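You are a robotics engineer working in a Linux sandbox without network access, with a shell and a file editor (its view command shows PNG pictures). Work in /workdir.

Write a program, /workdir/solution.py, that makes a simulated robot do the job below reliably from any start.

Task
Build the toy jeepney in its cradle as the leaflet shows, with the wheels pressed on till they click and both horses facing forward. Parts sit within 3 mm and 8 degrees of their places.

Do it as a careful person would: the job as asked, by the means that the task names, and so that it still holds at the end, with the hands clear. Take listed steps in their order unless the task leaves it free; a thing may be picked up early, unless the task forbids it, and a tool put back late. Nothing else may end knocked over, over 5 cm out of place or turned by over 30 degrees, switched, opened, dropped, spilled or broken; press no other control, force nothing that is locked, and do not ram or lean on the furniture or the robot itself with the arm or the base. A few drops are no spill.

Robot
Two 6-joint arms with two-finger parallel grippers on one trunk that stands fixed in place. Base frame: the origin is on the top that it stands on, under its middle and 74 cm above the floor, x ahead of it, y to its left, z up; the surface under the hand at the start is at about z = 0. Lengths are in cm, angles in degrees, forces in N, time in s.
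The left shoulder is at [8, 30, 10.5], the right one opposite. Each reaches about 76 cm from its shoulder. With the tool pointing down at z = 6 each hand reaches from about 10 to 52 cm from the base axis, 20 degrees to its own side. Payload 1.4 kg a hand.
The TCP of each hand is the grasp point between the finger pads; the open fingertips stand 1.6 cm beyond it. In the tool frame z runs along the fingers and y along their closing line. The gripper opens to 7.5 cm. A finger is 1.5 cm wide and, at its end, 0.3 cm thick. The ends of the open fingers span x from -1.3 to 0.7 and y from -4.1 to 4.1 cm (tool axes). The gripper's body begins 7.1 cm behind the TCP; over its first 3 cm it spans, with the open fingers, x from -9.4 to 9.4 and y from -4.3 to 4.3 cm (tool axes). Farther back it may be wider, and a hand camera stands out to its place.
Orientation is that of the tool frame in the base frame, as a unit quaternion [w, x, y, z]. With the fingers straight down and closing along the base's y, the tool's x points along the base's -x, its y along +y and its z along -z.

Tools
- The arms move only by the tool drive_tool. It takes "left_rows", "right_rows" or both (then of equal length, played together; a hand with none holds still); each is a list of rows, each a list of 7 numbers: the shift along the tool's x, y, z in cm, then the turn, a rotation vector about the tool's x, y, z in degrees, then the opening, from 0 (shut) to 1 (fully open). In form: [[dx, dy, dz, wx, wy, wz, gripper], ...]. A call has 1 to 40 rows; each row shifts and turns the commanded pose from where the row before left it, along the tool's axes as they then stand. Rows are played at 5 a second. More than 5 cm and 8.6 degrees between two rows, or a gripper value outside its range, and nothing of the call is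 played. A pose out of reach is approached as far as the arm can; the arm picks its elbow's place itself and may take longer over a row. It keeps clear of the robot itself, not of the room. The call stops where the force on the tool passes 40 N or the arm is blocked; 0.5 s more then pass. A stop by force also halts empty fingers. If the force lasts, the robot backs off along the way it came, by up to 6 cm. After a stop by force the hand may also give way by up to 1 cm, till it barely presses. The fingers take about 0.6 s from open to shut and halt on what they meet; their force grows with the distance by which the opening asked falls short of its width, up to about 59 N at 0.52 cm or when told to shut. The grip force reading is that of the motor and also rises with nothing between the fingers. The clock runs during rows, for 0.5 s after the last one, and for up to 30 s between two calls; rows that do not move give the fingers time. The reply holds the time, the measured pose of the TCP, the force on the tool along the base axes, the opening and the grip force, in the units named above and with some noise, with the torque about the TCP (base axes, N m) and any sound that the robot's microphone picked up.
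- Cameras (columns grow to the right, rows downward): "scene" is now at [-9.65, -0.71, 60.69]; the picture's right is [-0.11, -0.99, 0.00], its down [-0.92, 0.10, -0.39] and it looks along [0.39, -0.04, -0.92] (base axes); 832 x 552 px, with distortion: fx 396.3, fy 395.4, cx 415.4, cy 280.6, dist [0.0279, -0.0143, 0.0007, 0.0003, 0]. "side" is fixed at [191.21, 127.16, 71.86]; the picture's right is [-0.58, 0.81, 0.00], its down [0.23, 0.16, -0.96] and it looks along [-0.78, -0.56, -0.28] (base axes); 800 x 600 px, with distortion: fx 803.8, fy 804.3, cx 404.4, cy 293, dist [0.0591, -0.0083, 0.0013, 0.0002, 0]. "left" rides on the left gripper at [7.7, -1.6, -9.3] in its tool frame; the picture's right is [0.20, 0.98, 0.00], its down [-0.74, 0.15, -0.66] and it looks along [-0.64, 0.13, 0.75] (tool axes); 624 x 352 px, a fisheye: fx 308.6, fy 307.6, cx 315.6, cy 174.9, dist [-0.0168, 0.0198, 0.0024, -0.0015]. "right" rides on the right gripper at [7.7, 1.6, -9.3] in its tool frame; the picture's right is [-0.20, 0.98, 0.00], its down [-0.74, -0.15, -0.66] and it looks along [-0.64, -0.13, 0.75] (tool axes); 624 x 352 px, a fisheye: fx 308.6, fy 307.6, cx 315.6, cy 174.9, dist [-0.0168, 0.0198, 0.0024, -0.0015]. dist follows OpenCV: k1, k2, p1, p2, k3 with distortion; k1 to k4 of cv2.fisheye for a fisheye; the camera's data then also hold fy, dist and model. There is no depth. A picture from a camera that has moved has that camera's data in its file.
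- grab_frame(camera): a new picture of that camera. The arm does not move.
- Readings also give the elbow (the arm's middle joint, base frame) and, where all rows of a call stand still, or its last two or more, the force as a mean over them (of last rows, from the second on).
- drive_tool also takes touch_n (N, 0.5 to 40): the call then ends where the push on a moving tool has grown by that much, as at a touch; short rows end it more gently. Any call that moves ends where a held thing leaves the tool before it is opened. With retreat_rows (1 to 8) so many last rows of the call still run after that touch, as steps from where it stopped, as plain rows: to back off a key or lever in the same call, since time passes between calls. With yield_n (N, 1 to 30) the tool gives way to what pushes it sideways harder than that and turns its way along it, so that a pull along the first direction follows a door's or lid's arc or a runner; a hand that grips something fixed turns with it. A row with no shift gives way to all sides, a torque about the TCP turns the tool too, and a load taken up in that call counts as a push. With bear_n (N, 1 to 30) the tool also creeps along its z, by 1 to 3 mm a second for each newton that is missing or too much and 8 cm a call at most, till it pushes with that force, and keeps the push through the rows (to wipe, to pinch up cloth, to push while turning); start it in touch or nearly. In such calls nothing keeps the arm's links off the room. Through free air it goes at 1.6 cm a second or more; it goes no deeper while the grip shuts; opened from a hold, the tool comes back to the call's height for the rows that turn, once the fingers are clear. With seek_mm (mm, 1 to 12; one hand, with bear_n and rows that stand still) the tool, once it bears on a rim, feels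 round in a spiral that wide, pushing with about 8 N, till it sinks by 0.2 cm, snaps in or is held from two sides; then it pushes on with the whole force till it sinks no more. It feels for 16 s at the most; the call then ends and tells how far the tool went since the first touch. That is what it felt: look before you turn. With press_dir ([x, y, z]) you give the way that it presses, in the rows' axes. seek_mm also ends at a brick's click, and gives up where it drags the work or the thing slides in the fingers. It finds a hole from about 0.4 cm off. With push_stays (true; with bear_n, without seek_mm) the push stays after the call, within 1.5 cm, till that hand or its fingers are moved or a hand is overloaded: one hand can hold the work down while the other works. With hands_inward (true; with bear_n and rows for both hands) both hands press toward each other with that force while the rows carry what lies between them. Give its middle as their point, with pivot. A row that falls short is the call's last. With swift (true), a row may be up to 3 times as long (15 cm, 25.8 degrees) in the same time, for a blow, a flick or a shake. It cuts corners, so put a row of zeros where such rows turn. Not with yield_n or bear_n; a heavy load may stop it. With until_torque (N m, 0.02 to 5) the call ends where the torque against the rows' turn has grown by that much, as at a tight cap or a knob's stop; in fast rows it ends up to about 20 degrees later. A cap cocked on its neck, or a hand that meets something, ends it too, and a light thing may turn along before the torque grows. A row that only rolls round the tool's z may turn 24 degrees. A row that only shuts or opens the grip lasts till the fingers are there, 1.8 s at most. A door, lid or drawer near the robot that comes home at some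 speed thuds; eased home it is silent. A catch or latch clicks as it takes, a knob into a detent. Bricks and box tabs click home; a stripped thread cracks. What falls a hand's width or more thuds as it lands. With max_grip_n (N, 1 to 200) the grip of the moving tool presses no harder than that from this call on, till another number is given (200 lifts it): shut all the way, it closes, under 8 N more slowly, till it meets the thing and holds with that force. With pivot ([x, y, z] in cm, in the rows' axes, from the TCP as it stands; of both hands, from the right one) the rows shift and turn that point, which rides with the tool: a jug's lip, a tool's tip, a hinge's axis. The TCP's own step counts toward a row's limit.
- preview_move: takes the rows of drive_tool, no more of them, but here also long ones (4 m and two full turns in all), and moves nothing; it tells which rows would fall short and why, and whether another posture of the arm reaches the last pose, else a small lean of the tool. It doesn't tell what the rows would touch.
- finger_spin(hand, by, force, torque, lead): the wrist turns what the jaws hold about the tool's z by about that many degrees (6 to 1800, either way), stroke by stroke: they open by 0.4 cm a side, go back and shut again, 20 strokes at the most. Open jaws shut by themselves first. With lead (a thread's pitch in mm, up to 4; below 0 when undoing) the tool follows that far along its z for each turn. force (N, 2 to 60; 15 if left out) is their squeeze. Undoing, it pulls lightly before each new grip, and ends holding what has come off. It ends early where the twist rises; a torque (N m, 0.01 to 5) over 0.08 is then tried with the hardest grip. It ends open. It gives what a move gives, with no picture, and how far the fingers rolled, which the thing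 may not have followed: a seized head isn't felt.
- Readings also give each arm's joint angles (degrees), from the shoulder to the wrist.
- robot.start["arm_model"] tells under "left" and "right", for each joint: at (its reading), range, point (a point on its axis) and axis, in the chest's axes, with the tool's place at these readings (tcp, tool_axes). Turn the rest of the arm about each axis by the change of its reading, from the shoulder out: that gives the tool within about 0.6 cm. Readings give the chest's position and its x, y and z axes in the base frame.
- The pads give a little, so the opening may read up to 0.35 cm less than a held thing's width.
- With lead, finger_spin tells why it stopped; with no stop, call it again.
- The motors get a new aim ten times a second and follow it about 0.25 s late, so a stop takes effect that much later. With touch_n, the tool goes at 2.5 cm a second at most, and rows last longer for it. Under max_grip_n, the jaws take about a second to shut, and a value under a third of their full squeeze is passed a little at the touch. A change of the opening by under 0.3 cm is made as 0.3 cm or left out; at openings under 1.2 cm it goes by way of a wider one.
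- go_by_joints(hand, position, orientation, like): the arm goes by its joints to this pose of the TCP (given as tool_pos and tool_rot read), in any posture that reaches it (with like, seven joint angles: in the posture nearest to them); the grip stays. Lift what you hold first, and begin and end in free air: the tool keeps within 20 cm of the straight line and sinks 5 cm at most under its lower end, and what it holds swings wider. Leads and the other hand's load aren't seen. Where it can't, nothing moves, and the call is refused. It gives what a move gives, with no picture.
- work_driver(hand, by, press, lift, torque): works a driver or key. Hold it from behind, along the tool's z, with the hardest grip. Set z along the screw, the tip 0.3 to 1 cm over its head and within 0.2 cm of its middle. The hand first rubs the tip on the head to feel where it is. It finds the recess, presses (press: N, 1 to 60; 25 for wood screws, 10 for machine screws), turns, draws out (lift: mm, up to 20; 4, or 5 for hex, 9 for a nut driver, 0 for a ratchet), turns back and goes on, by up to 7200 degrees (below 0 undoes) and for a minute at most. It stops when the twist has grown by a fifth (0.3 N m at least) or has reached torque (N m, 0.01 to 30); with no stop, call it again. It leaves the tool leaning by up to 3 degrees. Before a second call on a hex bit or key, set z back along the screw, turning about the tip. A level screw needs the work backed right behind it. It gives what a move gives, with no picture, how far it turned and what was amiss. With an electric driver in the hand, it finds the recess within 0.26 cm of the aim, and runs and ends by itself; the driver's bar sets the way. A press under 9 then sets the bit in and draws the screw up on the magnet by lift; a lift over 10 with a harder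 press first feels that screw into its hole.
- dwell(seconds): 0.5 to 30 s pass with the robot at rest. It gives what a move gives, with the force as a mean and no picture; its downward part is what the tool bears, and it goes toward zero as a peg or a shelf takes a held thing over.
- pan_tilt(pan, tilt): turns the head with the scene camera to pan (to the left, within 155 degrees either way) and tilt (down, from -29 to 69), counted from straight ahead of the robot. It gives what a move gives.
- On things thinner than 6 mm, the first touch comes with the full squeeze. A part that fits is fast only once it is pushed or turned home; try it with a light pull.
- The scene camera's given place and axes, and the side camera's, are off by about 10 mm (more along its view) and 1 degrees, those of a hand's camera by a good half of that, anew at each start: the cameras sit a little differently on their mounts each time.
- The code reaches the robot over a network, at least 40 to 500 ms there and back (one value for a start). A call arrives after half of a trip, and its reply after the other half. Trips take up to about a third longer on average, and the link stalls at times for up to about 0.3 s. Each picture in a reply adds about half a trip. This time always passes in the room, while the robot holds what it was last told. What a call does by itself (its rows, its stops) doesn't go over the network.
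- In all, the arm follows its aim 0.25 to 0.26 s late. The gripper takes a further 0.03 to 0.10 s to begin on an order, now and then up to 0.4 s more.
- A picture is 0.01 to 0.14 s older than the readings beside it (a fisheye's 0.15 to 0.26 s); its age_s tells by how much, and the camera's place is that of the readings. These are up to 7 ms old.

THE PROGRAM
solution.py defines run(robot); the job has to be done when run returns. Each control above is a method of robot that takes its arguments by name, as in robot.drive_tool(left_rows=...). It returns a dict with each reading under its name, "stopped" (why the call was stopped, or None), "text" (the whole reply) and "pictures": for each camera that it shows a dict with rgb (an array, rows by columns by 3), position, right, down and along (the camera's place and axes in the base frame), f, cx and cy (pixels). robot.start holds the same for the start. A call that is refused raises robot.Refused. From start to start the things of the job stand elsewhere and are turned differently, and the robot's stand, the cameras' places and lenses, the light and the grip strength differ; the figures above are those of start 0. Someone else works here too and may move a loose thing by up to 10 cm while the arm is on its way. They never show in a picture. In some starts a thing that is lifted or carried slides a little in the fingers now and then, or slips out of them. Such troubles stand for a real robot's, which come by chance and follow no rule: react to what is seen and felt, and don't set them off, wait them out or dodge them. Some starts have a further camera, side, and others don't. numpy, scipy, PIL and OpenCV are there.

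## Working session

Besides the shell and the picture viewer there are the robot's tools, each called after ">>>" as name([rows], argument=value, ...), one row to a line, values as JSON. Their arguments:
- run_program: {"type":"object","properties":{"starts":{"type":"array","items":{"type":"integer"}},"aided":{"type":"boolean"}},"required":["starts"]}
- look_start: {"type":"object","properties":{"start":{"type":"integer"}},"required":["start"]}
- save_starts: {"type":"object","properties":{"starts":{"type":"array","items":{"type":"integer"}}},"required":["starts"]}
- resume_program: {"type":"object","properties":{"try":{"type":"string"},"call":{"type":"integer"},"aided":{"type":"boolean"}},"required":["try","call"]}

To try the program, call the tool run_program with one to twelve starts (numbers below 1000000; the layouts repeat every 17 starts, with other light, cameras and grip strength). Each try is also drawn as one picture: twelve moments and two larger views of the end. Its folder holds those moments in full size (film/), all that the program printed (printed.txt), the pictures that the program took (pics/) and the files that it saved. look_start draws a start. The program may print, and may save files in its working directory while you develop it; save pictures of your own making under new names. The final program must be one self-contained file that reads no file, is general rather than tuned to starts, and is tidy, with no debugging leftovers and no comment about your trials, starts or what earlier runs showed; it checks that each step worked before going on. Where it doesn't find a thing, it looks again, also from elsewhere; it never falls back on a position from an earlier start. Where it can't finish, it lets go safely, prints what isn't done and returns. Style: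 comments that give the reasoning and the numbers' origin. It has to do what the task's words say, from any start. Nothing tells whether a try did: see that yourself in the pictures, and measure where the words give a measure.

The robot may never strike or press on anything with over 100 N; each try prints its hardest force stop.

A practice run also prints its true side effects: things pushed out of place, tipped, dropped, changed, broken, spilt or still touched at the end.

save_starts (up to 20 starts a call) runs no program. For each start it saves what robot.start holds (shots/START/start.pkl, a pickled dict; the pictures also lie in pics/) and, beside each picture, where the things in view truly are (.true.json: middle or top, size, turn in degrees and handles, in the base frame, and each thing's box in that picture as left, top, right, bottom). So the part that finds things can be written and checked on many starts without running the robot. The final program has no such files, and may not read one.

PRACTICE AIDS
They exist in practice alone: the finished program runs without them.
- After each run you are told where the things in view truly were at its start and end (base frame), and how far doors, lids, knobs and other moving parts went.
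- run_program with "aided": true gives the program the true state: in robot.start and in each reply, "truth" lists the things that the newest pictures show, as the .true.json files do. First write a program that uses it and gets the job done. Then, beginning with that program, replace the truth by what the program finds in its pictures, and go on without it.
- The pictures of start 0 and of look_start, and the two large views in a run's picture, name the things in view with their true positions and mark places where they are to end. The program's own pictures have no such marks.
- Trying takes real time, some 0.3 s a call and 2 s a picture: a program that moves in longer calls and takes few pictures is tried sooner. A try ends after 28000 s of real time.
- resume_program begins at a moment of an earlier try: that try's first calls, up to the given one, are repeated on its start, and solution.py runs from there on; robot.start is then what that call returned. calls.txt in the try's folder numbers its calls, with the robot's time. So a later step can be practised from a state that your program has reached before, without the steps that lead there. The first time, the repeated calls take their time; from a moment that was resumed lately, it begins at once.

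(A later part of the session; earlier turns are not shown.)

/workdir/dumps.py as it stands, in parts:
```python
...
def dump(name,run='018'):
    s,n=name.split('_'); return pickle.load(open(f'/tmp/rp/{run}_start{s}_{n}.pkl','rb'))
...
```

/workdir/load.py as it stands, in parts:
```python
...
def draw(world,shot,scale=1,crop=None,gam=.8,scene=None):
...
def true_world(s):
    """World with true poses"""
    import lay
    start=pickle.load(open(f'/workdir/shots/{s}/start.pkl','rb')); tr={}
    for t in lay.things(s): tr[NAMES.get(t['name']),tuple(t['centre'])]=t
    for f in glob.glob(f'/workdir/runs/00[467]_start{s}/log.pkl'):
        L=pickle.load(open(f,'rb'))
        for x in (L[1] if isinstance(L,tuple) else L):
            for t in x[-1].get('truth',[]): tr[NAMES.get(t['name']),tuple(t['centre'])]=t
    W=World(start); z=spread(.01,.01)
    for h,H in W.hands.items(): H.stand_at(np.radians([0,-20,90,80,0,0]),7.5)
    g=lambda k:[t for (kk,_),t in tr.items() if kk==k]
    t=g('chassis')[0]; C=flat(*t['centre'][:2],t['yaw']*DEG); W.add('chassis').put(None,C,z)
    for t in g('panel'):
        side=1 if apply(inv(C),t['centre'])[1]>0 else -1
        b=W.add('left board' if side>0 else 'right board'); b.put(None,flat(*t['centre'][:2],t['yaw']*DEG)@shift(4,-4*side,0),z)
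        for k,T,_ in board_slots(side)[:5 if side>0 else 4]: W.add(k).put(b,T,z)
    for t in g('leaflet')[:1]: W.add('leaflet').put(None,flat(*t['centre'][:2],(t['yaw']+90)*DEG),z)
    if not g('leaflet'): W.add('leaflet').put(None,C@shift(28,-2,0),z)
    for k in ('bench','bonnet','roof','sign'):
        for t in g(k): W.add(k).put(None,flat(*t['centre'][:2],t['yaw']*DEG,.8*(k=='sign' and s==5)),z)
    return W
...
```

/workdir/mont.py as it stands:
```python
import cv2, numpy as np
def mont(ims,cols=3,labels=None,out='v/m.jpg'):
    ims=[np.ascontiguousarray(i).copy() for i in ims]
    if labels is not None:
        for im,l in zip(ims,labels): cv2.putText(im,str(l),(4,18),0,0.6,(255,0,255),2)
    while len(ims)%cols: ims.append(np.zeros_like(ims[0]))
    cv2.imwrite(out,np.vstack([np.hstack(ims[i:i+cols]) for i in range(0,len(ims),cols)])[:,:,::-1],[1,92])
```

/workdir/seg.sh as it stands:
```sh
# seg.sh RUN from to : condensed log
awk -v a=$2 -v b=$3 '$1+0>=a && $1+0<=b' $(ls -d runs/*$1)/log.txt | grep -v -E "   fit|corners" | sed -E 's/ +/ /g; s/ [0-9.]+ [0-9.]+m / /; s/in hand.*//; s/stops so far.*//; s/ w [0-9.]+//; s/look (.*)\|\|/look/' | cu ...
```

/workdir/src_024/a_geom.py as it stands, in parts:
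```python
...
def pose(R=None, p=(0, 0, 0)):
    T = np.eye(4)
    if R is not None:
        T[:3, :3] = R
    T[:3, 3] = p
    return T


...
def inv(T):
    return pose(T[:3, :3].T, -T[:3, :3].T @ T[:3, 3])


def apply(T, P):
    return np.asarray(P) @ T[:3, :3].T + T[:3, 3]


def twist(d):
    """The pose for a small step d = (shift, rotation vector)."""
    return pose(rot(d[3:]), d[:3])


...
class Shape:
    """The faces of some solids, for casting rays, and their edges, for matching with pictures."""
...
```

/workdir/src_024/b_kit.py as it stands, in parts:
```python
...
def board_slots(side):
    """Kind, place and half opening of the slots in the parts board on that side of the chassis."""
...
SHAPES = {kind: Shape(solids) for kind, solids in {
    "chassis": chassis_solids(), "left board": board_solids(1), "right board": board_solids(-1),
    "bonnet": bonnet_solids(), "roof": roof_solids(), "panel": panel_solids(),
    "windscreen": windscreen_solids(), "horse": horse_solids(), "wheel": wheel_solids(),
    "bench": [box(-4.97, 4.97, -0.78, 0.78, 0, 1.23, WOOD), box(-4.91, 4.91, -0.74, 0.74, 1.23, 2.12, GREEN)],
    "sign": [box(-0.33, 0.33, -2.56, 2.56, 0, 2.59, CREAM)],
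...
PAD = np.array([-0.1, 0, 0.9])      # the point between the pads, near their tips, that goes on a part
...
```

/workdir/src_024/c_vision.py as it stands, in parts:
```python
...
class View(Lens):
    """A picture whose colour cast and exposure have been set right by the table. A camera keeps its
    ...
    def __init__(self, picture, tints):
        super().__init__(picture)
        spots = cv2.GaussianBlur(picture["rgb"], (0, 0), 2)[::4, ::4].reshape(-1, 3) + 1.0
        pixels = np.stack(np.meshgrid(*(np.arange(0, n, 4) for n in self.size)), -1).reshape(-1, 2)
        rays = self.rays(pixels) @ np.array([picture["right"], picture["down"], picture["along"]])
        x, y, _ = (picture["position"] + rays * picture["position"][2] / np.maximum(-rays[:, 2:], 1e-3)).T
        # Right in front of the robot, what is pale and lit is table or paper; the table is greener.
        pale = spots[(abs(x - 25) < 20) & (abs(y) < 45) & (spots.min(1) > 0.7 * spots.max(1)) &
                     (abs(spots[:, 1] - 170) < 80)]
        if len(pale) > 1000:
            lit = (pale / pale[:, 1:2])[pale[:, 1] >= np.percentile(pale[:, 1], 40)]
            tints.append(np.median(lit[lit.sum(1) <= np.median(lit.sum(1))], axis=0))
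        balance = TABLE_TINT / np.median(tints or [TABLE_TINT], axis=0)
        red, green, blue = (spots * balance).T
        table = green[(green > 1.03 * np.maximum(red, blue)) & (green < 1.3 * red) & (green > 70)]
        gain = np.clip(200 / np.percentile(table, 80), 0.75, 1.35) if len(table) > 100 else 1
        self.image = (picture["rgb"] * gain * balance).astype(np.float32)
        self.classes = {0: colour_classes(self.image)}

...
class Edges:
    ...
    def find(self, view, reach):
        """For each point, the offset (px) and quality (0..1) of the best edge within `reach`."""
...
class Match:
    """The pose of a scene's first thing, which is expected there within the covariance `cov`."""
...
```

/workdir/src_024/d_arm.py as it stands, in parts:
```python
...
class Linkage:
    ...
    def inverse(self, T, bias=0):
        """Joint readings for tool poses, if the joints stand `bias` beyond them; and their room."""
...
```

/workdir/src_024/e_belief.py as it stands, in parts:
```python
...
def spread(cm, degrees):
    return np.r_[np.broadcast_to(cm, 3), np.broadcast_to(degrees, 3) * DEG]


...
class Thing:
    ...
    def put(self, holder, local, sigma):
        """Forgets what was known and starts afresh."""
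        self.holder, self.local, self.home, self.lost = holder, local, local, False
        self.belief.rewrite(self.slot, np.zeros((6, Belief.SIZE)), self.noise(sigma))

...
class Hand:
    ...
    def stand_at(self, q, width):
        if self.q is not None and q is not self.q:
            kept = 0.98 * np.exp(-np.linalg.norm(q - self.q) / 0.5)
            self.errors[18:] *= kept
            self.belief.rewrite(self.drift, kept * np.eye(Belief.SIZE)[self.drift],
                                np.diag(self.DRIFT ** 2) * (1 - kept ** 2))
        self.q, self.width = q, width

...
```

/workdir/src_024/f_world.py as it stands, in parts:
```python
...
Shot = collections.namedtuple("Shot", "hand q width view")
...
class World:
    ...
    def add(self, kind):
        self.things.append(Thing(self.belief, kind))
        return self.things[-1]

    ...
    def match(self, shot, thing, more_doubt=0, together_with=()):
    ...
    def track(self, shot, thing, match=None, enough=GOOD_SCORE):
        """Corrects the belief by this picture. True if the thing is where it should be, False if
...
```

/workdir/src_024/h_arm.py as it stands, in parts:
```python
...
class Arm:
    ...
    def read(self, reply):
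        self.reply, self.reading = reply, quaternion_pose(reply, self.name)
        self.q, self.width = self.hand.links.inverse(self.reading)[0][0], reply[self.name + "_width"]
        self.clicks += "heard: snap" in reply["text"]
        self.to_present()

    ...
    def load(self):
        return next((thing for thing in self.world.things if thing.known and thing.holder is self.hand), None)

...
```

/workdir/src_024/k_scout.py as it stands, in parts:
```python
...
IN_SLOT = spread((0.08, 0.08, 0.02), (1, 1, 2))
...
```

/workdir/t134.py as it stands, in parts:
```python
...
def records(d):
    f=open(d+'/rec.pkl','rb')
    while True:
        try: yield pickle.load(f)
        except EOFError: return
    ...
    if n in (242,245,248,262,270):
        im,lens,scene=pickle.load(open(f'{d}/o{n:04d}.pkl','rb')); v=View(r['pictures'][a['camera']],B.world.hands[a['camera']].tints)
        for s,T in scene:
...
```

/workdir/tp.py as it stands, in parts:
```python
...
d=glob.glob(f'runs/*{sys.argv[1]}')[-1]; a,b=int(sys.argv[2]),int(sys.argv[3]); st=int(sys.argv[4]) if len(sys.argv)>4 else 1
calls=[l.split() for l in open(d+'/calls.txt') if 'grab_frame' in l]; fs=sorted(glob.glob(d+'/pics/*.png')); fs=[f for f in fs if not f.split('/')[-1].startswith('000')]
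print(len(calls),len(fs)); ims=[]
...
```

```bash
cd /workdir; export OMP_NUM_THREADS=1 OPENBLAS_NUM_THREADS=1; cat load.py; grep "CHASSIS z" runs/023_start217/log.txt | cut -c1-220; cat > stuck.py <<'E'
# rebuilds the belief at 226's last lift from the tidy run's pictures
from load import *
import json
start=pickle.load(open('shots/226/start.pkl','rb')); d='runs/024_start226/pics/'
W=World(start); hand=W.hands['left']; mount=hand.camera.local.copy()
def shot(n,width):
    p=json.load(open(f'{d}{n}_left.json')); p['rgb']=cv2.imread(f'{d}{n}_left.png')[...,::-1].copy()
    axes=Rotation.from_matrix(np.c_[p['right'],p['down'],p['along']]).as_matrix()
    return Shot(hand,hand.links.inverse(pose(axes,p['position'])@inv(mount))[0][0],width,View(p,hand.tints))
for n in ('446','456','462','448'): shot(n,1)
board=W.add('right board'); horse=W.add('horse')
def best_width(n,ws):
    return max((W.match(shot(n,w),hand).score,w) for w in ws)
print(best_width('444',[7.5])); W.track(shot('444',7.5),hand); W.track(shot('446',7.5),hand)
w=best_width('465',np.arange(1.4,2.4,.1)); print(w); w=w[1]
s=shot('465',w); W.track(s,hand)
tr=[t for t in json.load(open('shots/226/pics/000_scene.true.json')) if 'board' in t['name']] if 0 else None
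sc=W.find(board,[s],[np.eye(4)]); print('find',sc,board.pose[:3,3] if board.placed else None)
horse.put(board,board_slots(-1)[3][1],IN_SLOT)
ims=[]
for n in ('465','467'):
    s=shot(n,w); W.track(s,hand)
    for t in (board,horse):
        m=W.match(s,t); print(n,t.kind,round(m.score,2),round(m.length),W.track(s,t))
    ims.append(draw(W,s,1.5))
pickle.dump((W,hand,board,horse,mount,w),open('/tmp/stuck.pkl','wb'))
print(inv(hand.pose)@horse.pose)
for n in ('471','473'):
    s=shot(n,0.5); hand.stand_at(s.q,s.width); ims.append(draw(W,s,1.5))
    m=W.match(s,board); print(n,m.score,m.length, hand.pose[:3,3])
mont(ims,2,['465','467','471','473'])
E
python stuck.py
```

```text
import glob,pickle,time,os,sys
TR={'print':False,'log':[]}
def trace(what,*a):
    if 'hook' in TR: TR['hook'](what,*a)
for f in sorted(glob.glob('/workdir/'+os.environ.get('SRC','src')+'/*.py')): exec(compile(open(f).read(),f,'exec'))
np.set_printoptions(precision=2,suppress=True,linewidth=170)
from mont import mont
def draw(world,shot,scale=1,crop=None,gam=.8,scene=None):
    if scene is None:
        shot.hand.stand_at(shot.q,shot.width); scene=world.scene(shot.hand)
    im=cv2.resize((255*np.clip(shot.view.image/255.,0,1)**gam).astype(np.uint8),None,fx=scale,fy=scale,interpolation=cv2.INTER_CUBIC)
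    for j in range(len(scene)):
        e=Edges(shot.view,[scene[j]]+scene[:j]+scene[j+1:],3/scale,2000)
        q=np.rint((e.pixels+.5)*scale-.5).astype(int); im[q[:,1],q[:,0]]=(255,0,255)
    if crop: x,y,w,h=[int(c*scale) for c in crop]; im=im[y:y+h,x:x+w]
    return im
NAMES={'jeepney chassis':'chassis','jeepney leaflet':'leaflet','toy roof':'roof','toy bonnet':'bonnet','toy bench':'bench','route sign':'sign','parts board':'board','toy wheel':'wheel','side panel':'panel','toy horse':'horse','windscreen':'windscreen'}
def survey(s):
    start=pickle.load(open(f'/workdir/shots/{s%17}/start.pkl','rb'))
    _,L=pickle.load(open(sorted(glob.glob(f'/workdir/runs/00[678]_start{s}/log.pkl'))[-1],'rb'))
    tr={}
    for h,r,g in L:
        for t in g['truth']: tr[NAMES.get(t['name']),tuple(t['centre'])]=t
    W=World(start); shots=[]
    for h,r,g in L:
        H=W.hands[h]; shots.append(Shot(H,H.links.inverse(quaternion_pose(r,h))[0][0],r[h+'_width'],View(g['pictures'][h])))
    return W,shots,tr
def true_world(s):
    """World with true poses"""
    import lay
    start=pickle.load(open(f'/workdir/shots/{s}/start.pkl','rb')); tr={}
    for t in lay.things(s): tr[NAMES.get(t['name']),tuple(t['centre'])]=t
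    for f in glob.glob(f'/workdir/runs/00[467]_start{s}/log.pkl'):
        L=pickle.load(open(f,'rb'))
        for x in (L[1] if isinstance(L,tuple) else L):
            for t in x[-1].get('truth',[]): tr[NAMES.get(t['name']),tuple(t['centre'])]=t
    W=World(start); z=spread(.01,.01)
    for h,H in W.hands.items(): H.stand_at(np.radians([0,-20,90,80,0,0]),7.5)
    g=lambda k:[t for (kk,_),t in tr.items() if kk==k]
    t=g('chassis')[0]; C=flat(*t['centre'][:2],t['yaw']*DEG); W.add('chassis').put(None,C,z)
    for t in g('panel'):
        side=1 if apply(inv(C),t['centre'])[1]>0 else -1
        b=W.add('left board' if side>0 else 'right board'); b.put(None,flat(*t['centre'][:2],t['yaw']*DEG)@shift(4,-4*side,0),z)
        for k,T,_ in board_slots(side)[:5 if side>0 else 4]: W.add(k).put(b,T,z)
    for t in g('leaflet')[:1]: W.add('leaflet').put(None,flat(*t['centre'][:2],(t['yaw']+90)*DEG),z)
    if not g('leaflet'): W.add('leaflet').put(None,C@shift(28,-2,0),z)
    for k in ('bench','bonnet','roof','sign'):
        for t in g(k): W.add(k).put(None,flat(*t['centre'][:2],t['yaw']*DEG,.8*(k=='sign' and s==5)),z)
    return W
_wi=World.__init__
def _wi2(s,start):
    _wi(s,start)
    for n,h in s.hands.items(): h.lens=Lens(start['pictures'][n])
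World.__init__=_wi2
_vi=View.__init__
View.__init__=lambda s,p,t=None:_vi(s,p,[] if t is None else t)

def rand_world(seed):
    """a layout shuffled together from the known ones"""
    g=np.random.default_rng(seed); pool=pickle.load(open('/workdir/pool.pkl','rb'))
    while True:
        W=true_world(seed%17); feet=np.array([H.links.foot for H in W.hands.values()]); ch=W.things[0]; ch.local=pool['chassis'][g.integers(17)][0]; done=[ch]
        for t in W.things[1:]:
            if t.holder is not None: continue
            far=max(p[1] for p in pool[t.kind]); near=min(p[1] for p in pool[t.kind]); own=[x for x in W.things if x.holder is t]+[t]
            for r in range(60):
                L=pool[t.kind][g.integers(len(pool[t.kind]))][0]; big=t.kind.endswith(('board','leaflet'))
                t.local=ch.local@flat(*(L[:2,3]+g.normal(size=2)*(1.5 if big else 3)),yaw_of(L)+g.normal()*3*DEG if big else g.uniform(0,7))
                sk=np.vstack([apply(x.pose,x.shape.skin) for x in own]); d=np.linalg.norm(feet-t.local[:3,3],axis=1).min()
                if near-2<d<far+.5 and gaps(sk,np.zeros(len(sk)),W.fixtures+[(x.shape,x.pose) for x in done]).min()>1.2 and gaps(sk,np.zeros(len(sk)),W.fixtures).min()>3: done+=own; break
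            else: break
        else: return W
  66  131.2   6.9m   look hand 0.72/0.3/631, chassis! 0.18/0.8/71, right board 0.60/1.2/849, wheel 0.90/3.0/284, sign 0.91/1.2/106 || true -13.5 -13.9 3.0 yaw 186 err -0.35 -0.12 -0.00 CHASSIS z 4.2
  69  135.4   7.1m   look hand 0.70/0.4/631, chassis! 0.17/3.1/93, right board 0.71/0.5/848, wheel 0.93/1.7/377, sign 0.66/1.2/208 || true -13.5 -13.9 3.0 yaw 186 err -0.35 -0.10 -0.01 CHASSIS z 4.2
  73  142.2   7.4m   look hand 0.71/0.5/546, chassis! 0.16/3.4/86, wheel 0.89/1.0/421, right board 0.75/1.5/865, sign 0.66/1.3/311 || true -13.5 -13.9 4.4 yaw 187 err -0.32 -0.09 -0.04 CHASSIS z 4.2
  75  146.2   7.6m   look hand 0.70/0.5/585, chassis! 0.27/2.4/1003, wheel 0.86/0.9/454, right board 0.72/0.6/531, sign 0.64/4.9/259 || true -8.9 -6.8 4.1 yaw 190 err -0.29 -0.21 -0.06 CHASSIS z 4.2
  77  148.9   7.8m   look hand 0.63/0.5/576, chassis! 0.22/2.4/1044, wheel 0.77/0.4/361, right board 0.69/0.6/506, sign 0.59/4.2/263 || true -8.6 -6.4 3.0 yaw 190 err -0.25 -0.19 -0.02 CHASSIS z 4.2
(np.float64(0.8348167499016909), 7.5)
(np.float64(0.6972458355698284), np.float64(1.8000000000000003))
find 0.6645243553090263 [23.72  9.06  0.  ]
465 right board 0.72 806 True
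465 horse 0 0 None
467 right board 0.68 791 True
467 horse 0.03 38 None
[[ 0.98 -0.   -0.19  7.66]
 [-0.   -1.   -0.01 -0.02]
 [-0.19  0.01 -0.98  3.83]
 [ 0.    0.    0.    1.  ]]
471 0.19541371138615254 742.5097004861867 [31.83  3.8   4.95]
473 0.0019126727191272164 516.51 [36.79 29.25 13.01]
```

```bash
cd /workdir; export OMP_NUM_THREADS=1 OPENBLAS_NUM_THREADS=1; bash seg.sh 023_start217 53 90 200
```

```text
 53 look true 7.1 6.6 3.3 yaw 188 err -0.06 0.10 -0.02
 54 l rows 2 lag 0.01 -0.21 -0.01 | 0.3 0.2 -0.2 F -2 0 -1 
 55 l rows 2 lag -0.01 -0.29 -0.09 | 0.2 0.2 0.2 F 6 1 0 
 56 l rows 2 lag -0.02 -0.13 -0.04 | -0.1 0.2 0.2 F -2 0 -1 
 56 hover 0.16 1.35 0.05 | 0.1 -0.3 0.0 
 57 l rows 7 lag 0.25 -0.07 -0.15 | -0.3 0.6 -0.1 F 7 1 1 
 57 peck 0.05 0.88 -0.12 | 0.3 -0.2 -0.3 aim 0.00 0.00 0.00 
 58 l rows 3 lag 0.52 0.11 -0.20 | -0.6 1.7 -0.4 F 6 1 1 
 58 press 10 -0.02 0.88 0.13 -0.04 -0.47 1.59 0.19
 59 l rows 6 lag 2.99 0.92 -0.51 | -2.6 7.7 -1.2 F 14 7 2 
 59 press 16 -0.58 1.46 0.08 -0.05 -0.08 1.05 0.48
 60 l rows 4 lag 4.58 1.40 -0.84 | -4.0 11.4 -2.3 F 2 13 -1 
 60 press 22 -0.76 1.64 0.08 0.00 0.05 0.52 0.81
 61 l rows 8 lag 8.29 2.25 -2.22 | -7.0 21.2 -5.1 F 24 24 5 
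 61 press 28 -1.34 2.21 0.21 0.10 -0.21 0.83 1.18
 62 l rows 7 lag 1.02 0.21 0.19 | -0.6 2.0 0.3 F 6 5 5 heard: snap
 63 l rows 8 lag 0.78 0.24 -0.42 | -0.7 2.6 -0.5 F -0 1 -3 
 64 look hand 0.81/0.1/632, chassis! 0.23/3.6/1387, wheel 0.75/3.0/205, wheel 0.50/3.9/146, bench 0.80/4.7/278 
 64 MOVE wheel left cost 0.5 grip 0.00 0.05 0.90 | -127.3 127.3 0.0 skew 0 0 0 to chassis
 65 l rows 29 lag 0.86 0.43 1.19 | -0.8 2.8 0.1 F 3 1 1 
 66 look true -13.5 -13.9 3.0 yaw 186 err -0.35 -0.12 -0.00 CHASSIS z 4.2
 67 l rows 3 lag -0.08 0.14 0.07 | -0.3 0.1 -0.5 F 0 1 1 
 68 l rows 4 lag -0.08 0.16 0.23 | -0.4 -0.2 -0.7 F 0 1 1 
 69 look true -13.5 -13.9 3.0 yaw 186 err -0.35 -0.10 -0.01 CHASSIS z 4.2
 70 l rows 5 lag -0.18 0.16 0.10 | -0.4 -0.5 -0.4 F -1 -0 2 
 71 l rows 2 lag -0.19 0.17 0.08 | -0.5 -0.3 -0.4 F -2 2 -1 
 71 gripped 4.28 of 4.36 off 0.11 -0.03 0.15 | 0.1 0.1 -0.3
 72 l rows 5 lag -0.15 0.16 0.00 | -0.2 -0.3 -0.5 F 0 1 -1 
 73 look true -13.5 -13.9 4.4 yaw 187 err -0.32 -0.09 -0.04 CHASSIS z 4.2
 74 l rows 9 lag -0.23 0.24 0.33 | -0.1 -0.5 -0.1 F -0 -1 2 
 75 look true -8.9 -6.8 4.1 yaw 190 err -0.29 -0.21 -0.06 CHASSIS z 4.2
 76 l rows 4 lag -0.16 0.19 0.32 | -0.6 -0.6 -0.1 F -1 -0 2 
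 77 look true -8.6 -6.4 3.0 yaw 190 err -0.25 -0.19 -0.02 CHASSIS z 4.2
 78 l rows 2 lag -0.10 0.24 0.18 | -0.8 -0.3 -0.2 F 2 -2 -1 
 79 l rows 2 lag -0.07 0.17 0.12 | -0.4 -0.3 -0.3 F -1 -0 -2 
 80 l rows 2 lag -0.13 0.04 0.18 | 0.2 -0.2 -0.3 F 0 -0 -1 
 80 hover -0.13 1.29 0.07 | 0.1 0.5 -0.0 
 81 l rows 7 lag 0.21 0.06 0.11 | 0.2 0.8 -0.6 F -2 -2 1 
 81 peck -0.00 0.95 -0.07 | 1.0 0.1 -0.3 aim 0.00 0.00 0.00 
 82 l rows 4 lag 1.51 0.53 -0.31 | -0.9 4.6 -1.0 F -7 -5 -1 
 82 press 10 0.86 0.09 0.03 -0.03 0.06 0.15 -0.00
 83 l rows 3 lag 0.09 0.06 0.11 | -0.2 0.4 -0.1 F 1 -2 -0 
 84 l rows 8 lag 0.06 0.20 0.10 | -0.4 -0.0 -0.4 F -4 -0 -1 
 84 peck 0.18 0.80 0.11 | -0.2 -0.6 0.1 aim 0.02 -0.00 0.16 
 85 l rows 4 lag 0.66 0.58 -0.05 | -1.1 1.7 -0.5 F 3 -2 -1 
 85 press 10 0.04 0.73 0.10 -0.24 -0.24 2.16 -0.23
 86 l rows 6 lag 3.38 1.46 -1.17 | -3.3 9.9 -2.1 F -13 -9 -3 heard: snap
 86 press 16 -0.44 1.23 0.11 -0.09 0.08 0.93 0.35
 87 l rows 4 lag 0.25 0.14 -0.05 | 0.0 1.0 -0.4 F -5 -1 -4 
 88 l rows 8 lag 0.22 0.02 -0.03 | -0.0 0.1 -0.6 F 1 1 -1 
 89 look hand 0.74/0.4/636, chassis 0.68/3.3/1299, wheel 0.97/1.7/204, wheel 0.85/3.5/87, right board 0.74/0.9/544, sign 0.75/2.9/180 
 89 MOVE wheel left cost 0.9 grip 0.00 0.05 0.90 | -127.3 127.3 0.0 skew 0 0 0 to chassis
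 90 l rows 6 lag -0.08 0.36 0.12 | -0.2 -0.6 -0.4 F 0 0 1 
```

View /workdir/v/m.jpg

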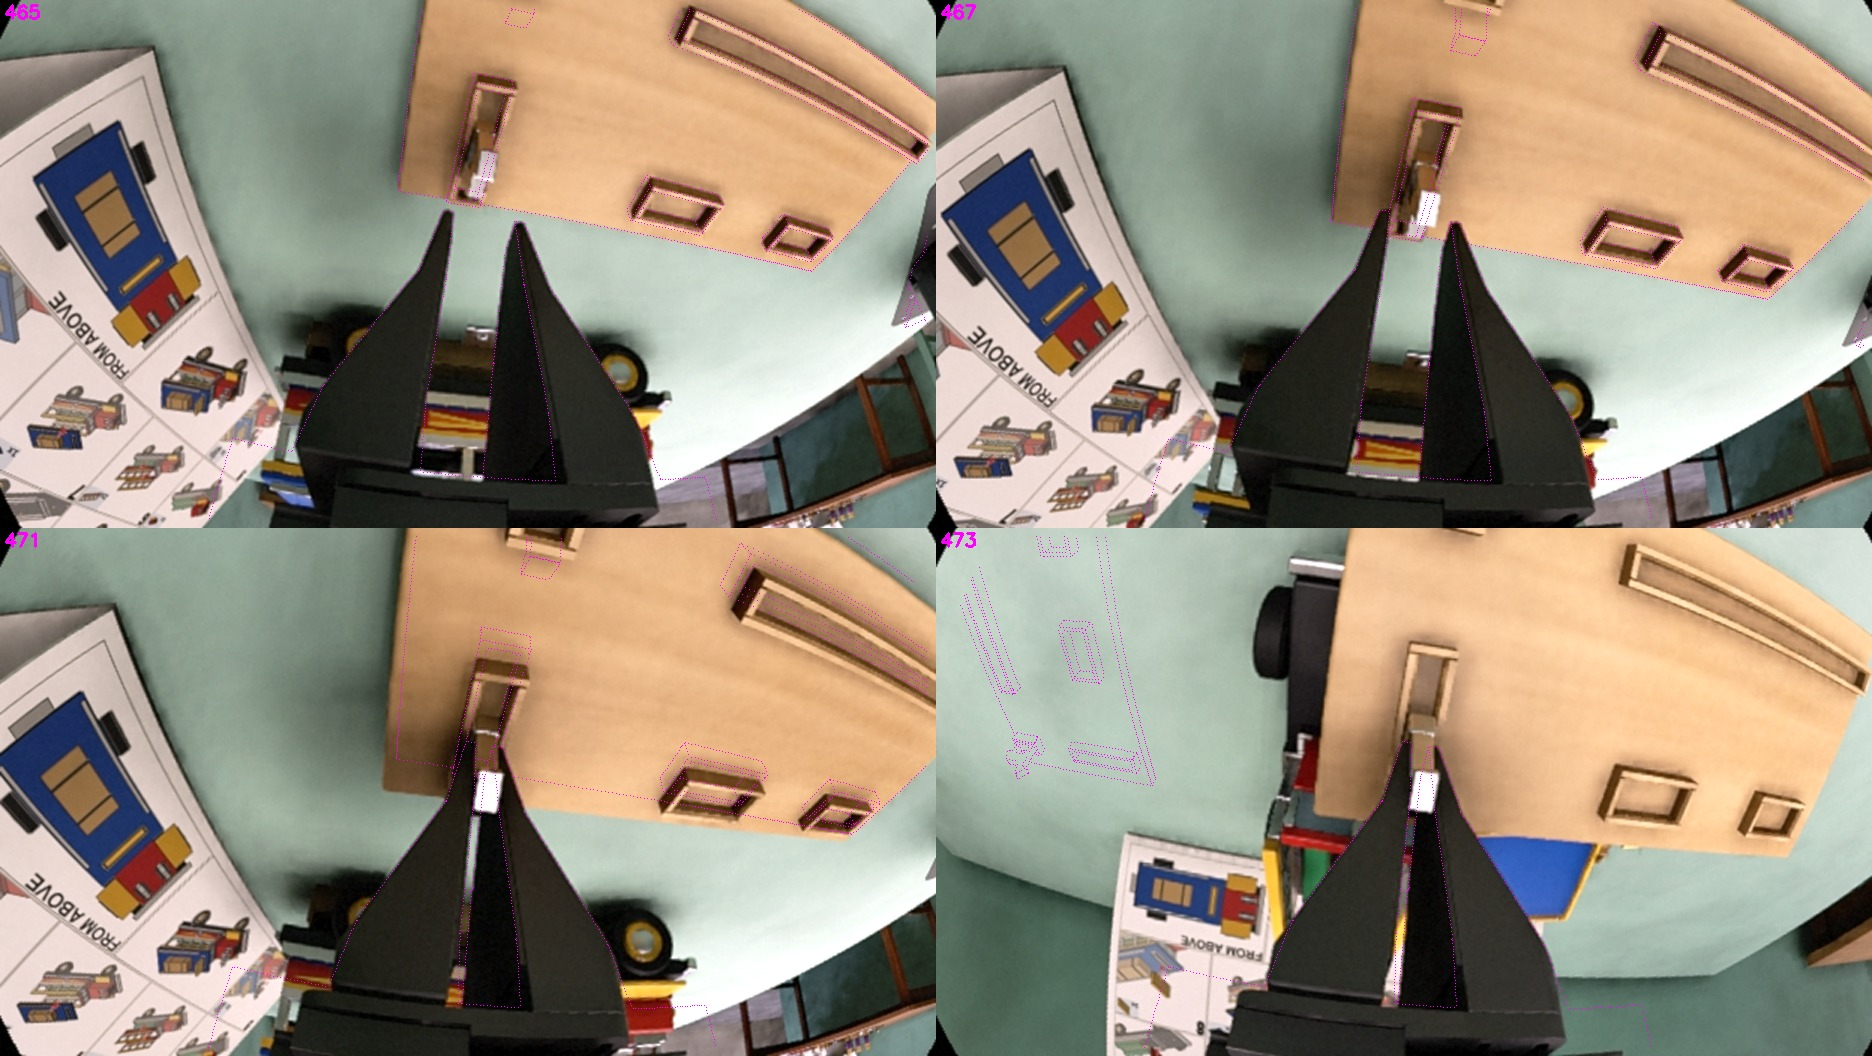

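```bash
cd /workdir; export OMP_NUM_THREADS=1 OPENBLAS_NUM_THREADS=1; grep -n "clicks" src/*.py fake.py | cut -c1-150; grep -n "def way_out_of" -A6 src/*.py; grep -n "def pose_costs" -A28 src/*.py; head -22 src/a_geom.py; cat fake.py | head -70
```

```text
src/h_arm.py:38:        self.clicks = 0
src/h_arm.py:45:        self.clicks += "heard: snap" in reply["text"]
src/h_arm.py:178:        self.clicks += "heard: snap" in reply["text"]
src/m_seat.py:129:        arm, unloaded, clicks = self.arm, self.arm.reading, self.arm.clicks
src/m_seat.py:133:            if stopped or arm.clicks > clicks or not -1.2 < self.short < within:
src/m_seat.py:136:        return arm.clicks > clicks
src/i_grips.py:48:def way_out_of(seat):
src/i_grips.py-49-    return seat.way_out if seat.holder is None else seat.holder.pose[:3, :3] @ seat.way_out
src/i_grips.py-50-
src/i_grips.py-51-
src/i_grips.py-52-def same_looking_turns(part):
src/i_grips.py-53-    """What comes from a board is kept the way round that it had there."""
src/i_grips.py-54-    if part.kind == "wheel":
src/i_grips.py:112:def pose_costs(space, X, widths, openings, way_out, slack=0):
src/i_grips.py-113-    """The cost (inf: impossible) of working at tool poses X: the hand has to come and go along its
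src/i_grips.py-114-    fingers at that opening, and to make the shift `way_out` at that width. Upright and roomy is cheap.
src/i_grips.py-115-    With `slack` at 1, the margins that the joints' limits and the hand's balls have are given up."""
src/i_grips.py-116-    cost, jaws = np.full(len(X), np.inf), np.broadcast_to(np.c_[widths, np.minimum(openings, OPEN)], (len(X), 2))
src/i_grips.py-117-    hand, possible = space.hand, X[:, 2, 2] < -0.3
src/i_grips.py-118-    for shut, wide in np.unique(jaws[possible], axis=0):
src/i_grips.py-119-        i = np.flatnonzero(possible & (jaws == (shut, wide)).all(1))
src/i_grips.py-120-        clear, room = np.full(len(X), FAR), np.full(len(X), np.inf)
src/i_grips.py-121-        for back, out, space.width in ((0, 0, wide), (STAND_OFF / 2, 0, wide), (0, 1, shut),
src/i_grips.py-122-                                       (0, 0, shut), (STAND_OFF, 0, wide)):
src/i_grips.py-123-            q, to_limits = hand.postures(shift(out * way_out) @ X[i] @ shift(0, 0, -back))
src/i_grips.py-124-            room[i] = np.minimum(room[i], to_limits)
src/i_grips.py-125-            if back < STAND_OFF:        # at a pinch, half the stand-off will do
src/i_grips.py-126-                i, q = (array[to_limits > (1 - 1.5 * slack) * DEG] for array in (i, q))
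src/i_grips.py-127-            if len(i):
src/i_grips.py-128-                clear[i] = np.minimum(clear[i], space.clearance(q))
src/i_grips.py-129-            i = i[clear[i] > -0.15 * slack]
src/i_grips.py-130-        cost[i] = 2 * (np.arccos(np.clip(-X[i, 2, 2], -1, 1)) ** 2 + ramp(room[i], 12 * DEG, 0) ** 2 +
src/i_grips.py-131-                       ramp(clear[i], 0.6, 0) ** 2)
src/i_grips.py-132-    return cost
"""Builds the toy jeepney in its cradle, in the leaflet's order.

The arms' readings are off by more than the parts' play, so all fine work is steered by the hand
cameras: simple solid models of the fingers, the parts and their boards are matched with the
pictures, and one filter holds the poses of all things together with the arms' errors. For each part
a planner picks an arm, a grip and a free way, with a stop on the table if one grip can't do it. A
part counts as built in when it has clicked (wheels) or is seen to sit in its place after the hand
has left; else the step is planned afresh. At the end, all loosely seated parts are checked again.
"""
import collections
import contextlib
import functools
import itertools

import cv2
import numpy as np
from scipy.ndimage import minimum_filter
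from scipy.optimize import linprog
from scipy.sparse.csgraph import dijkstra
from scipy.spatial import cKDTree
from scipy.spatial.distance import cdist
from scipy.spatial.transform import Rotation
# rendering fake robot, for logic bugs only
from devrun import *
import devrun
RGB={TABLE:(182,200,184),BLACK:(30,30,32),CHROME:(170,172,176),WOOD:(200,160,105),RED:(190,40,40),YELLOW:(225,190,50),BLUE:(45,75,170),GREEN:(40,130,70),ANY:(120,120,120),FINGER:(40,40,42),PAPER:(225,215,195),LIGHT:(200,200,200),CREAM:(225,190,50),DECAL:(215,110,45),GLINT:(170,172,176),BARE:(182,200,184)}
RGB=np.array([RGB[k] for k in range(16)],float)
BACK={v:k for k,v in NAMES.items()}
FORCE=os.environ.get('FORCE','').split()
class Sim:
    class Refused(Exception): pass
    def __init__(s,k,seed=0,slip=0,move=0):
        s.start=pickle.load(open(f'/workdir/shots/{k}/start.pkl','rb')); s.W=W=true_world(k) if seed<58 else rand_world(k+17*seed); s.rng=g=np.random.default_rng(seed+100*k); s.slip,s.move=slip,move
        s.cmd={h:quaternion_pose(s.start,h) for h in W.hands}; s.read=dict(s.cmd); s.t=0; s.events=[]; s.F={h:np.zeros(3) for h in W.hands}; s.snapped=set(); s.heard=''
        for h,H in W.hands.items():
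            H.errors[:18]=g.normal(size=18)*np.sqrt(np.diag(W.belief.cov)[H.slot][:18])*.7; H.q=H.links.inverse(s.cmd[h])[0][0]; H.width=7.5
            H.camera.local=H.camera.local@twist(g.normal(size=6)*spread(.3,.4))
        x,y=np.meshgrid(np.arange(624.),np.arange(352.)); s.px=np.stack([x,y],-1).reshape(-1,2); s.rays={h:H.lens.rays(s.px) for h,H in W.hands.items()}
        by=lambda k:[t for t in W.things if t.kind==k]; C=by('chassis')[0]; s.C=C; s.seats=[]
        for sd in SIDES:
            s.seats+=[('wheel',C,flat(x,sd*5.05,(1-sd)*np.pi/2,3),np.array([0,sd,0])) for x in AXLES_X]+[('bench',C,shift(5.7,sd*1.95,DECK),UP),('panel',C,shift(4.2,sd*3.54,DECK),UP),('horse',by('bonnet')[0],shift(-1.79,sd*1.6,3.31),UP)]
            b=by('left board' if sd>0 else 'right board')[0]; s.seats+=[(k,b,T,UP) for k,T,_ in board_slots(sd)]+[('horse',b,T@flat(0,0,np.pi/2*(k!='panel')),UP) for k,T,_ in board_slots(sd) if k in('windscreen','sign','panel')]
        s.seats+=[('windscreen',C,shift(-4.41,0,DECK),UP),('bonnet',C,shift(-8.76,0,DECK),UP),('roof',C,shift(3.3,0,10.41),UP),('sign',by('roof')[0],shift(-7.08,0,1.16),UP)]
    def ev(s,*a): m=' '.join(map(str,a)); s.events.append(f'{s.t:.0f}:'+m); log('   SIM',m)
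    def held(s,H): return next((t for t in s.W.things if t.holder is H),None)
    def near_seat(s,p,P):
        for k,h,L,way in s.seats:
            if k!=p.kind: continue
            S=h.pose@L; w=h.pose[:3,:3]@way; d=(P-S)[:3,3]; gap=d@w; lat=np.linalg.norm(d-gap*w)
            if k=='panel' and lat<1: lat=abs(d@S[:3,1]); gap-=7.4*abs(P[2,0])*(abs(P[2,0])<.2)
            if lat<.8 and -1.5<gap<(1.05 if way[2]==0 else .8): return h,L,w,gap,lat
    def drop(s,p,why):
        P=p.pose; m=apply(P,p.shape.centre); p.holder=None; g=s.rng
        for r in range(200):
            RS=[(0,0,0)]+TUMBLED.get(p.kind,[]); turn=RS[g.integers(len(RS)) if why!='forced' else int(FORCE[1])]; T=flat(*(m[:2]+g.normal(size=2)*(1+r/10)),g.uniform(0,7))@resting(p.kind,turn); sk=apply(T,p.shape.skin)
            if gaps(sk,np.zeros(len(sk)),s.W.bodies([p])).min()>.2: break
        p.local=T; s.ev(why,p.kind,turn)
    def row(s,h,r):
        H=s.W.hands[h]; s.cmd[h]=T=s.cmd[h]@twist(np.r_[r[:3],np.array(r[3:6])*DEG]); p=s.held(H); s.F[h]=np.zeros(3)
        if np.abs(r[:6]).max()>1e-4: s.lag=twist(s.rng.normal(size=6)*spread(.03,.1))
        T=T@s.lag; (q,),(room,)=H.links.inverse(T)
        if room<-.1 and s.t>getattr(s,'lim',-9)+8: s.lim=s.t; s.ev('LIMIT',f'{room:.2f}')
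        if p:
            if getattr(p,'touch',None):
                T0,w,axle,fl=p.touch; push=-(apply(T,PAD)-apply(T0,PAD))@w
                if push>0:
                    s.F[h]=w*push*(4 if axle else 25)
                    if axle and fl==.1 and push*4>14 and p not in s.snapped: s.snapped.add(p); s.heard='heard: snap'; T0=shift(-.1*w)@T0; p.touch=(T0,w,axle,0)
                    T=T0; (q,),_=H.links.inverse(T)
                else: p.touch=None
            ns=None if getattr(p,'touch',None) else s.near_seat(p,H.pose_at(q)@p.local)
            if ns:
                hh,L,w,gap,lat=ns; axle=abs(w[2])<.5; floor=(1.0 if axle else .75) if lat>(.25 if axle else .2) and not getattr(p,'inside',0) else (.1 if axle and p not in s.snapped else 0)
                p.inside=floor<.5
                if gap<floor:
                    push=(floor-gap); T=shift(push*w)@T; s.F[h]=w*push*(4 if axle else 25); (q,),_=H.links.inverse(T); p.touch=(T,w,axle,floor)
            elif not getattr(p,'touch',None): p.inside=0
        elif H.width<.3:
            tips=np.array([(x,y,1.6) for x in(-.68,.54) for y in(-.29,.29)]); X=H.pose_at(q)
            for t in s.W.things:
                if t.kind in FACES and t.holder is None:
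                    tp=apply(X,tips); tp=tp[tp[:,2].argmin()]; d=t.shape.cast(apply(inv(t.pose),tp+10*UP),-t.pose[2:3,:3])[0][0]
                    if getattr(t,'under',None) is not None and tp[2]<t.under[2]: t.local=shift((tp-t.under)*(1,1,0))@t.local; t.under[:2]=tp[:2]
                    elif d<10: t.under=tp+(10-d)*UP
                    else: t.under=None
                    if t.under is not None: T=shift((t.under[2]-tp[2])*UP)@T; (q,),_=H.links.inverse(T)
        H.q=q; s.read[h]=T; want=r[6]*7.5
        if p and getattr(p,'board',None):
            b,L=p.board; X=p.pose@inv(L)
            if p.pose[2,3]>1.2: p.board=None
            elif np.linalg.norm((X-b.local)[:2,3])>.3: b.local=flat(*X[:2,3],yaw_of(X))
        if p:
```

```bash
cd /workdir; export OMP_NUM_THREADS=1 OPENBLAS_NUM_THREADS=1; cat > stuck2.py <<'E'
# level against risen, at the look after each lift from a holder, in logged runs
from load import *
import re
def test(view,scene,j,spot,rng,noise=True):
    shape,T=scene[j]; others=scene[:j]+scene[j+1:]
    if noise: T=T@twist(rng.normal(size=6)*spread(.1,.2))
    base=np.diag(spread(.12,.3)**2); out=[]
    for sig in (spread((.4,.4,0),(0,0,2.5)),spread((.2,.2,.8),(2.5,2.5,1))):
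        m=Match(view,[(shape,T)]+others,base+np.diag(sig**2)); out.append(m)
    p=apply(inv(T),spot)
    return out[0].score,out[1].score,(apply(inv(T)@out[1].pose,p)-p)[2],out[1].length
rng=np.random.default_rng(0)
if sys.argv[1]=='226':
    import json
    W,hand,board,horse,mount,w=pickle.load(open('/tmp/stuck.pkl','rb')); d='runs/024_start226/pics/'
    p=json.load(open(f'{d}471_left.json')); p['rgb']=cv2.imread(f'{d}471_left.png')[...,::-1].copy()
    axes=Rotation.from_matrix(np.c_[p['right'],p['down'],p['along']]).as_matrix()
    hand.stand_at(hand.links.inverse(pose(axes,p['position'])@inv(mount))[0][0],.5); v=View(p,hand.tints); sc=W.scene(hand)
    j=[k for k,(s,T) in enumerate(sc) if len(s.solids)==len(board.shape.solids)][0]
    for k in range(8): print(np.array(test(v,sc,j,apply(inv(hand.camera.local),PAD),rng,k>0)))
    sys.exit()
for name in sys.argv[1:]:
    d='runs/'+name; L=open(d+'/log.txt').read().split('\n'); want={}
    for i,l in enumerate(L):
        if ' MOVE ' in l: kind=l.split()[4]
        if '  gripped' in l:
            nx=next((x for x in L[i:i+9] if '  look' in x),None)
            if nx: want[int(nx.split()[0])]=kind
    f=open(d+'/rec.pkl','rb'); n=-1; tints={'left':[],'right':[]}
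    while n<max(want):
        k,a,r=pickle.load(f); n+=1
        if n in want and k=='grab_frame':
            im,lens,scene=pickle.load(open(f'{d}/o{n:04d}.pkl','rb')); v=View(r['pictures'][a['camera']],tints[a['camera']])
            scene=[(Shape(s),T) for s,T in scene]; spot=apply(scene[0][1],PAD)
            for j,(s,T) in enumerate(scene):
                kind=[k for k in ('left board','right board','bonnet','roof','chassis') if len(SHAPES[k].solids)==len(s.solids) and np.allclose(SHAPES[k].a,s.a)]
                p=apply(inv(T),spot)
                if kind and kind[0]!=want[n] and (p[:2]>s.a.min(0)[:2]).all() and (p[:2]<s.a.max(0)[:2]).all() and p[2]<s.a.max(0)[2]+8:
                    print(name,n,want[n],kind[0].replace(' ','_'),*[f'{x:.2f}' for x in test(v,scene,j,spot,rng)],flush=True)
E
python stuck2.py 226; R=$(ls -d runs/02[23]_* | xargs -n1 basename); (timeout 170 python stuck2.py $(echo "$R" | awk 'NR%2') > /tmp/s1.txt &  timeout 170 python stuck2.py $(echo "$R" | awk 'NR%2==0') > /tmp/s2.txt; wait); cat /tmp/s1.txt /tmp/s2.txt > /tmp/s.txt; wc -l /tmp/s.txt; awk '{print $4}' /tmp/s.txt | sort | uniq -c; awk '{print $6-$5,$0}' /tmp/s.txt | sort -rn | head -8; echo; sort -k7 -rn /tmp/s.txt | head -8
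```

```text
[  0.5    0.63   1.2  787.15]
[  0.5    0.71   1.34 779.3 ]
[  0.49   0.7    1.43 777.07]
[  0.48   0.71   1.57 780.94]
[  0.5    0.68   1.32 788.81]
[  0.47   0.7    1.48 778.82]
[  0.49   0.65   1.25 795.78]
[  0.5    0.62   1.28 831.21]
239 /tmp/s.txt
      3 bonnet
     15 chassis
    123 left_board
     97 right_board
      1 roof
0.26 022_start200 319 panel chassis 0.43 0.69 -0.15 83.69
0.13 023_start207 427 horse left_board 0.58 0.71 0.28 517.80
0.12 022_start199 576 bonnet chassis 0.16 0.28 -0.46 302.95
0.1 022_start190 358 horse left_board 0.56 0.66 0.06 559.92
0.07 023_start209 283 horse left_board 0.64 0.71 0.01 525.72
0.07 022_start203 300 horse left_board 0.50 0.57 -0.14 488.98
0.07 022_start199 612 bonnet chassis 0.16 0.23 0.17 314.30
0.06 023_start216 255 panel right_board 0.76 0.82 0.12 692.24

023_start213 261 panel chassis 0.41 0.20 0.67 451.78
022_start199 298 panel chassis 0.56 0.30 0.64 322.93
022_start200 292 panel left_board 0.81 0.71 0.54 480.03
022_start199 584 bonnet chassis 0.19 0.25 0.52 289.38
022_start201 248 panel right_board 0.76 0.79 0.43 643.05
022_start200 448 horse left_board 0.63 0.65 0.32 708.02
023_start207 427 horse left_board 0.58 0.71 0.28 517.80
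022_start200 423 horse right_board 0.79 0.78 0.27 668.31
```

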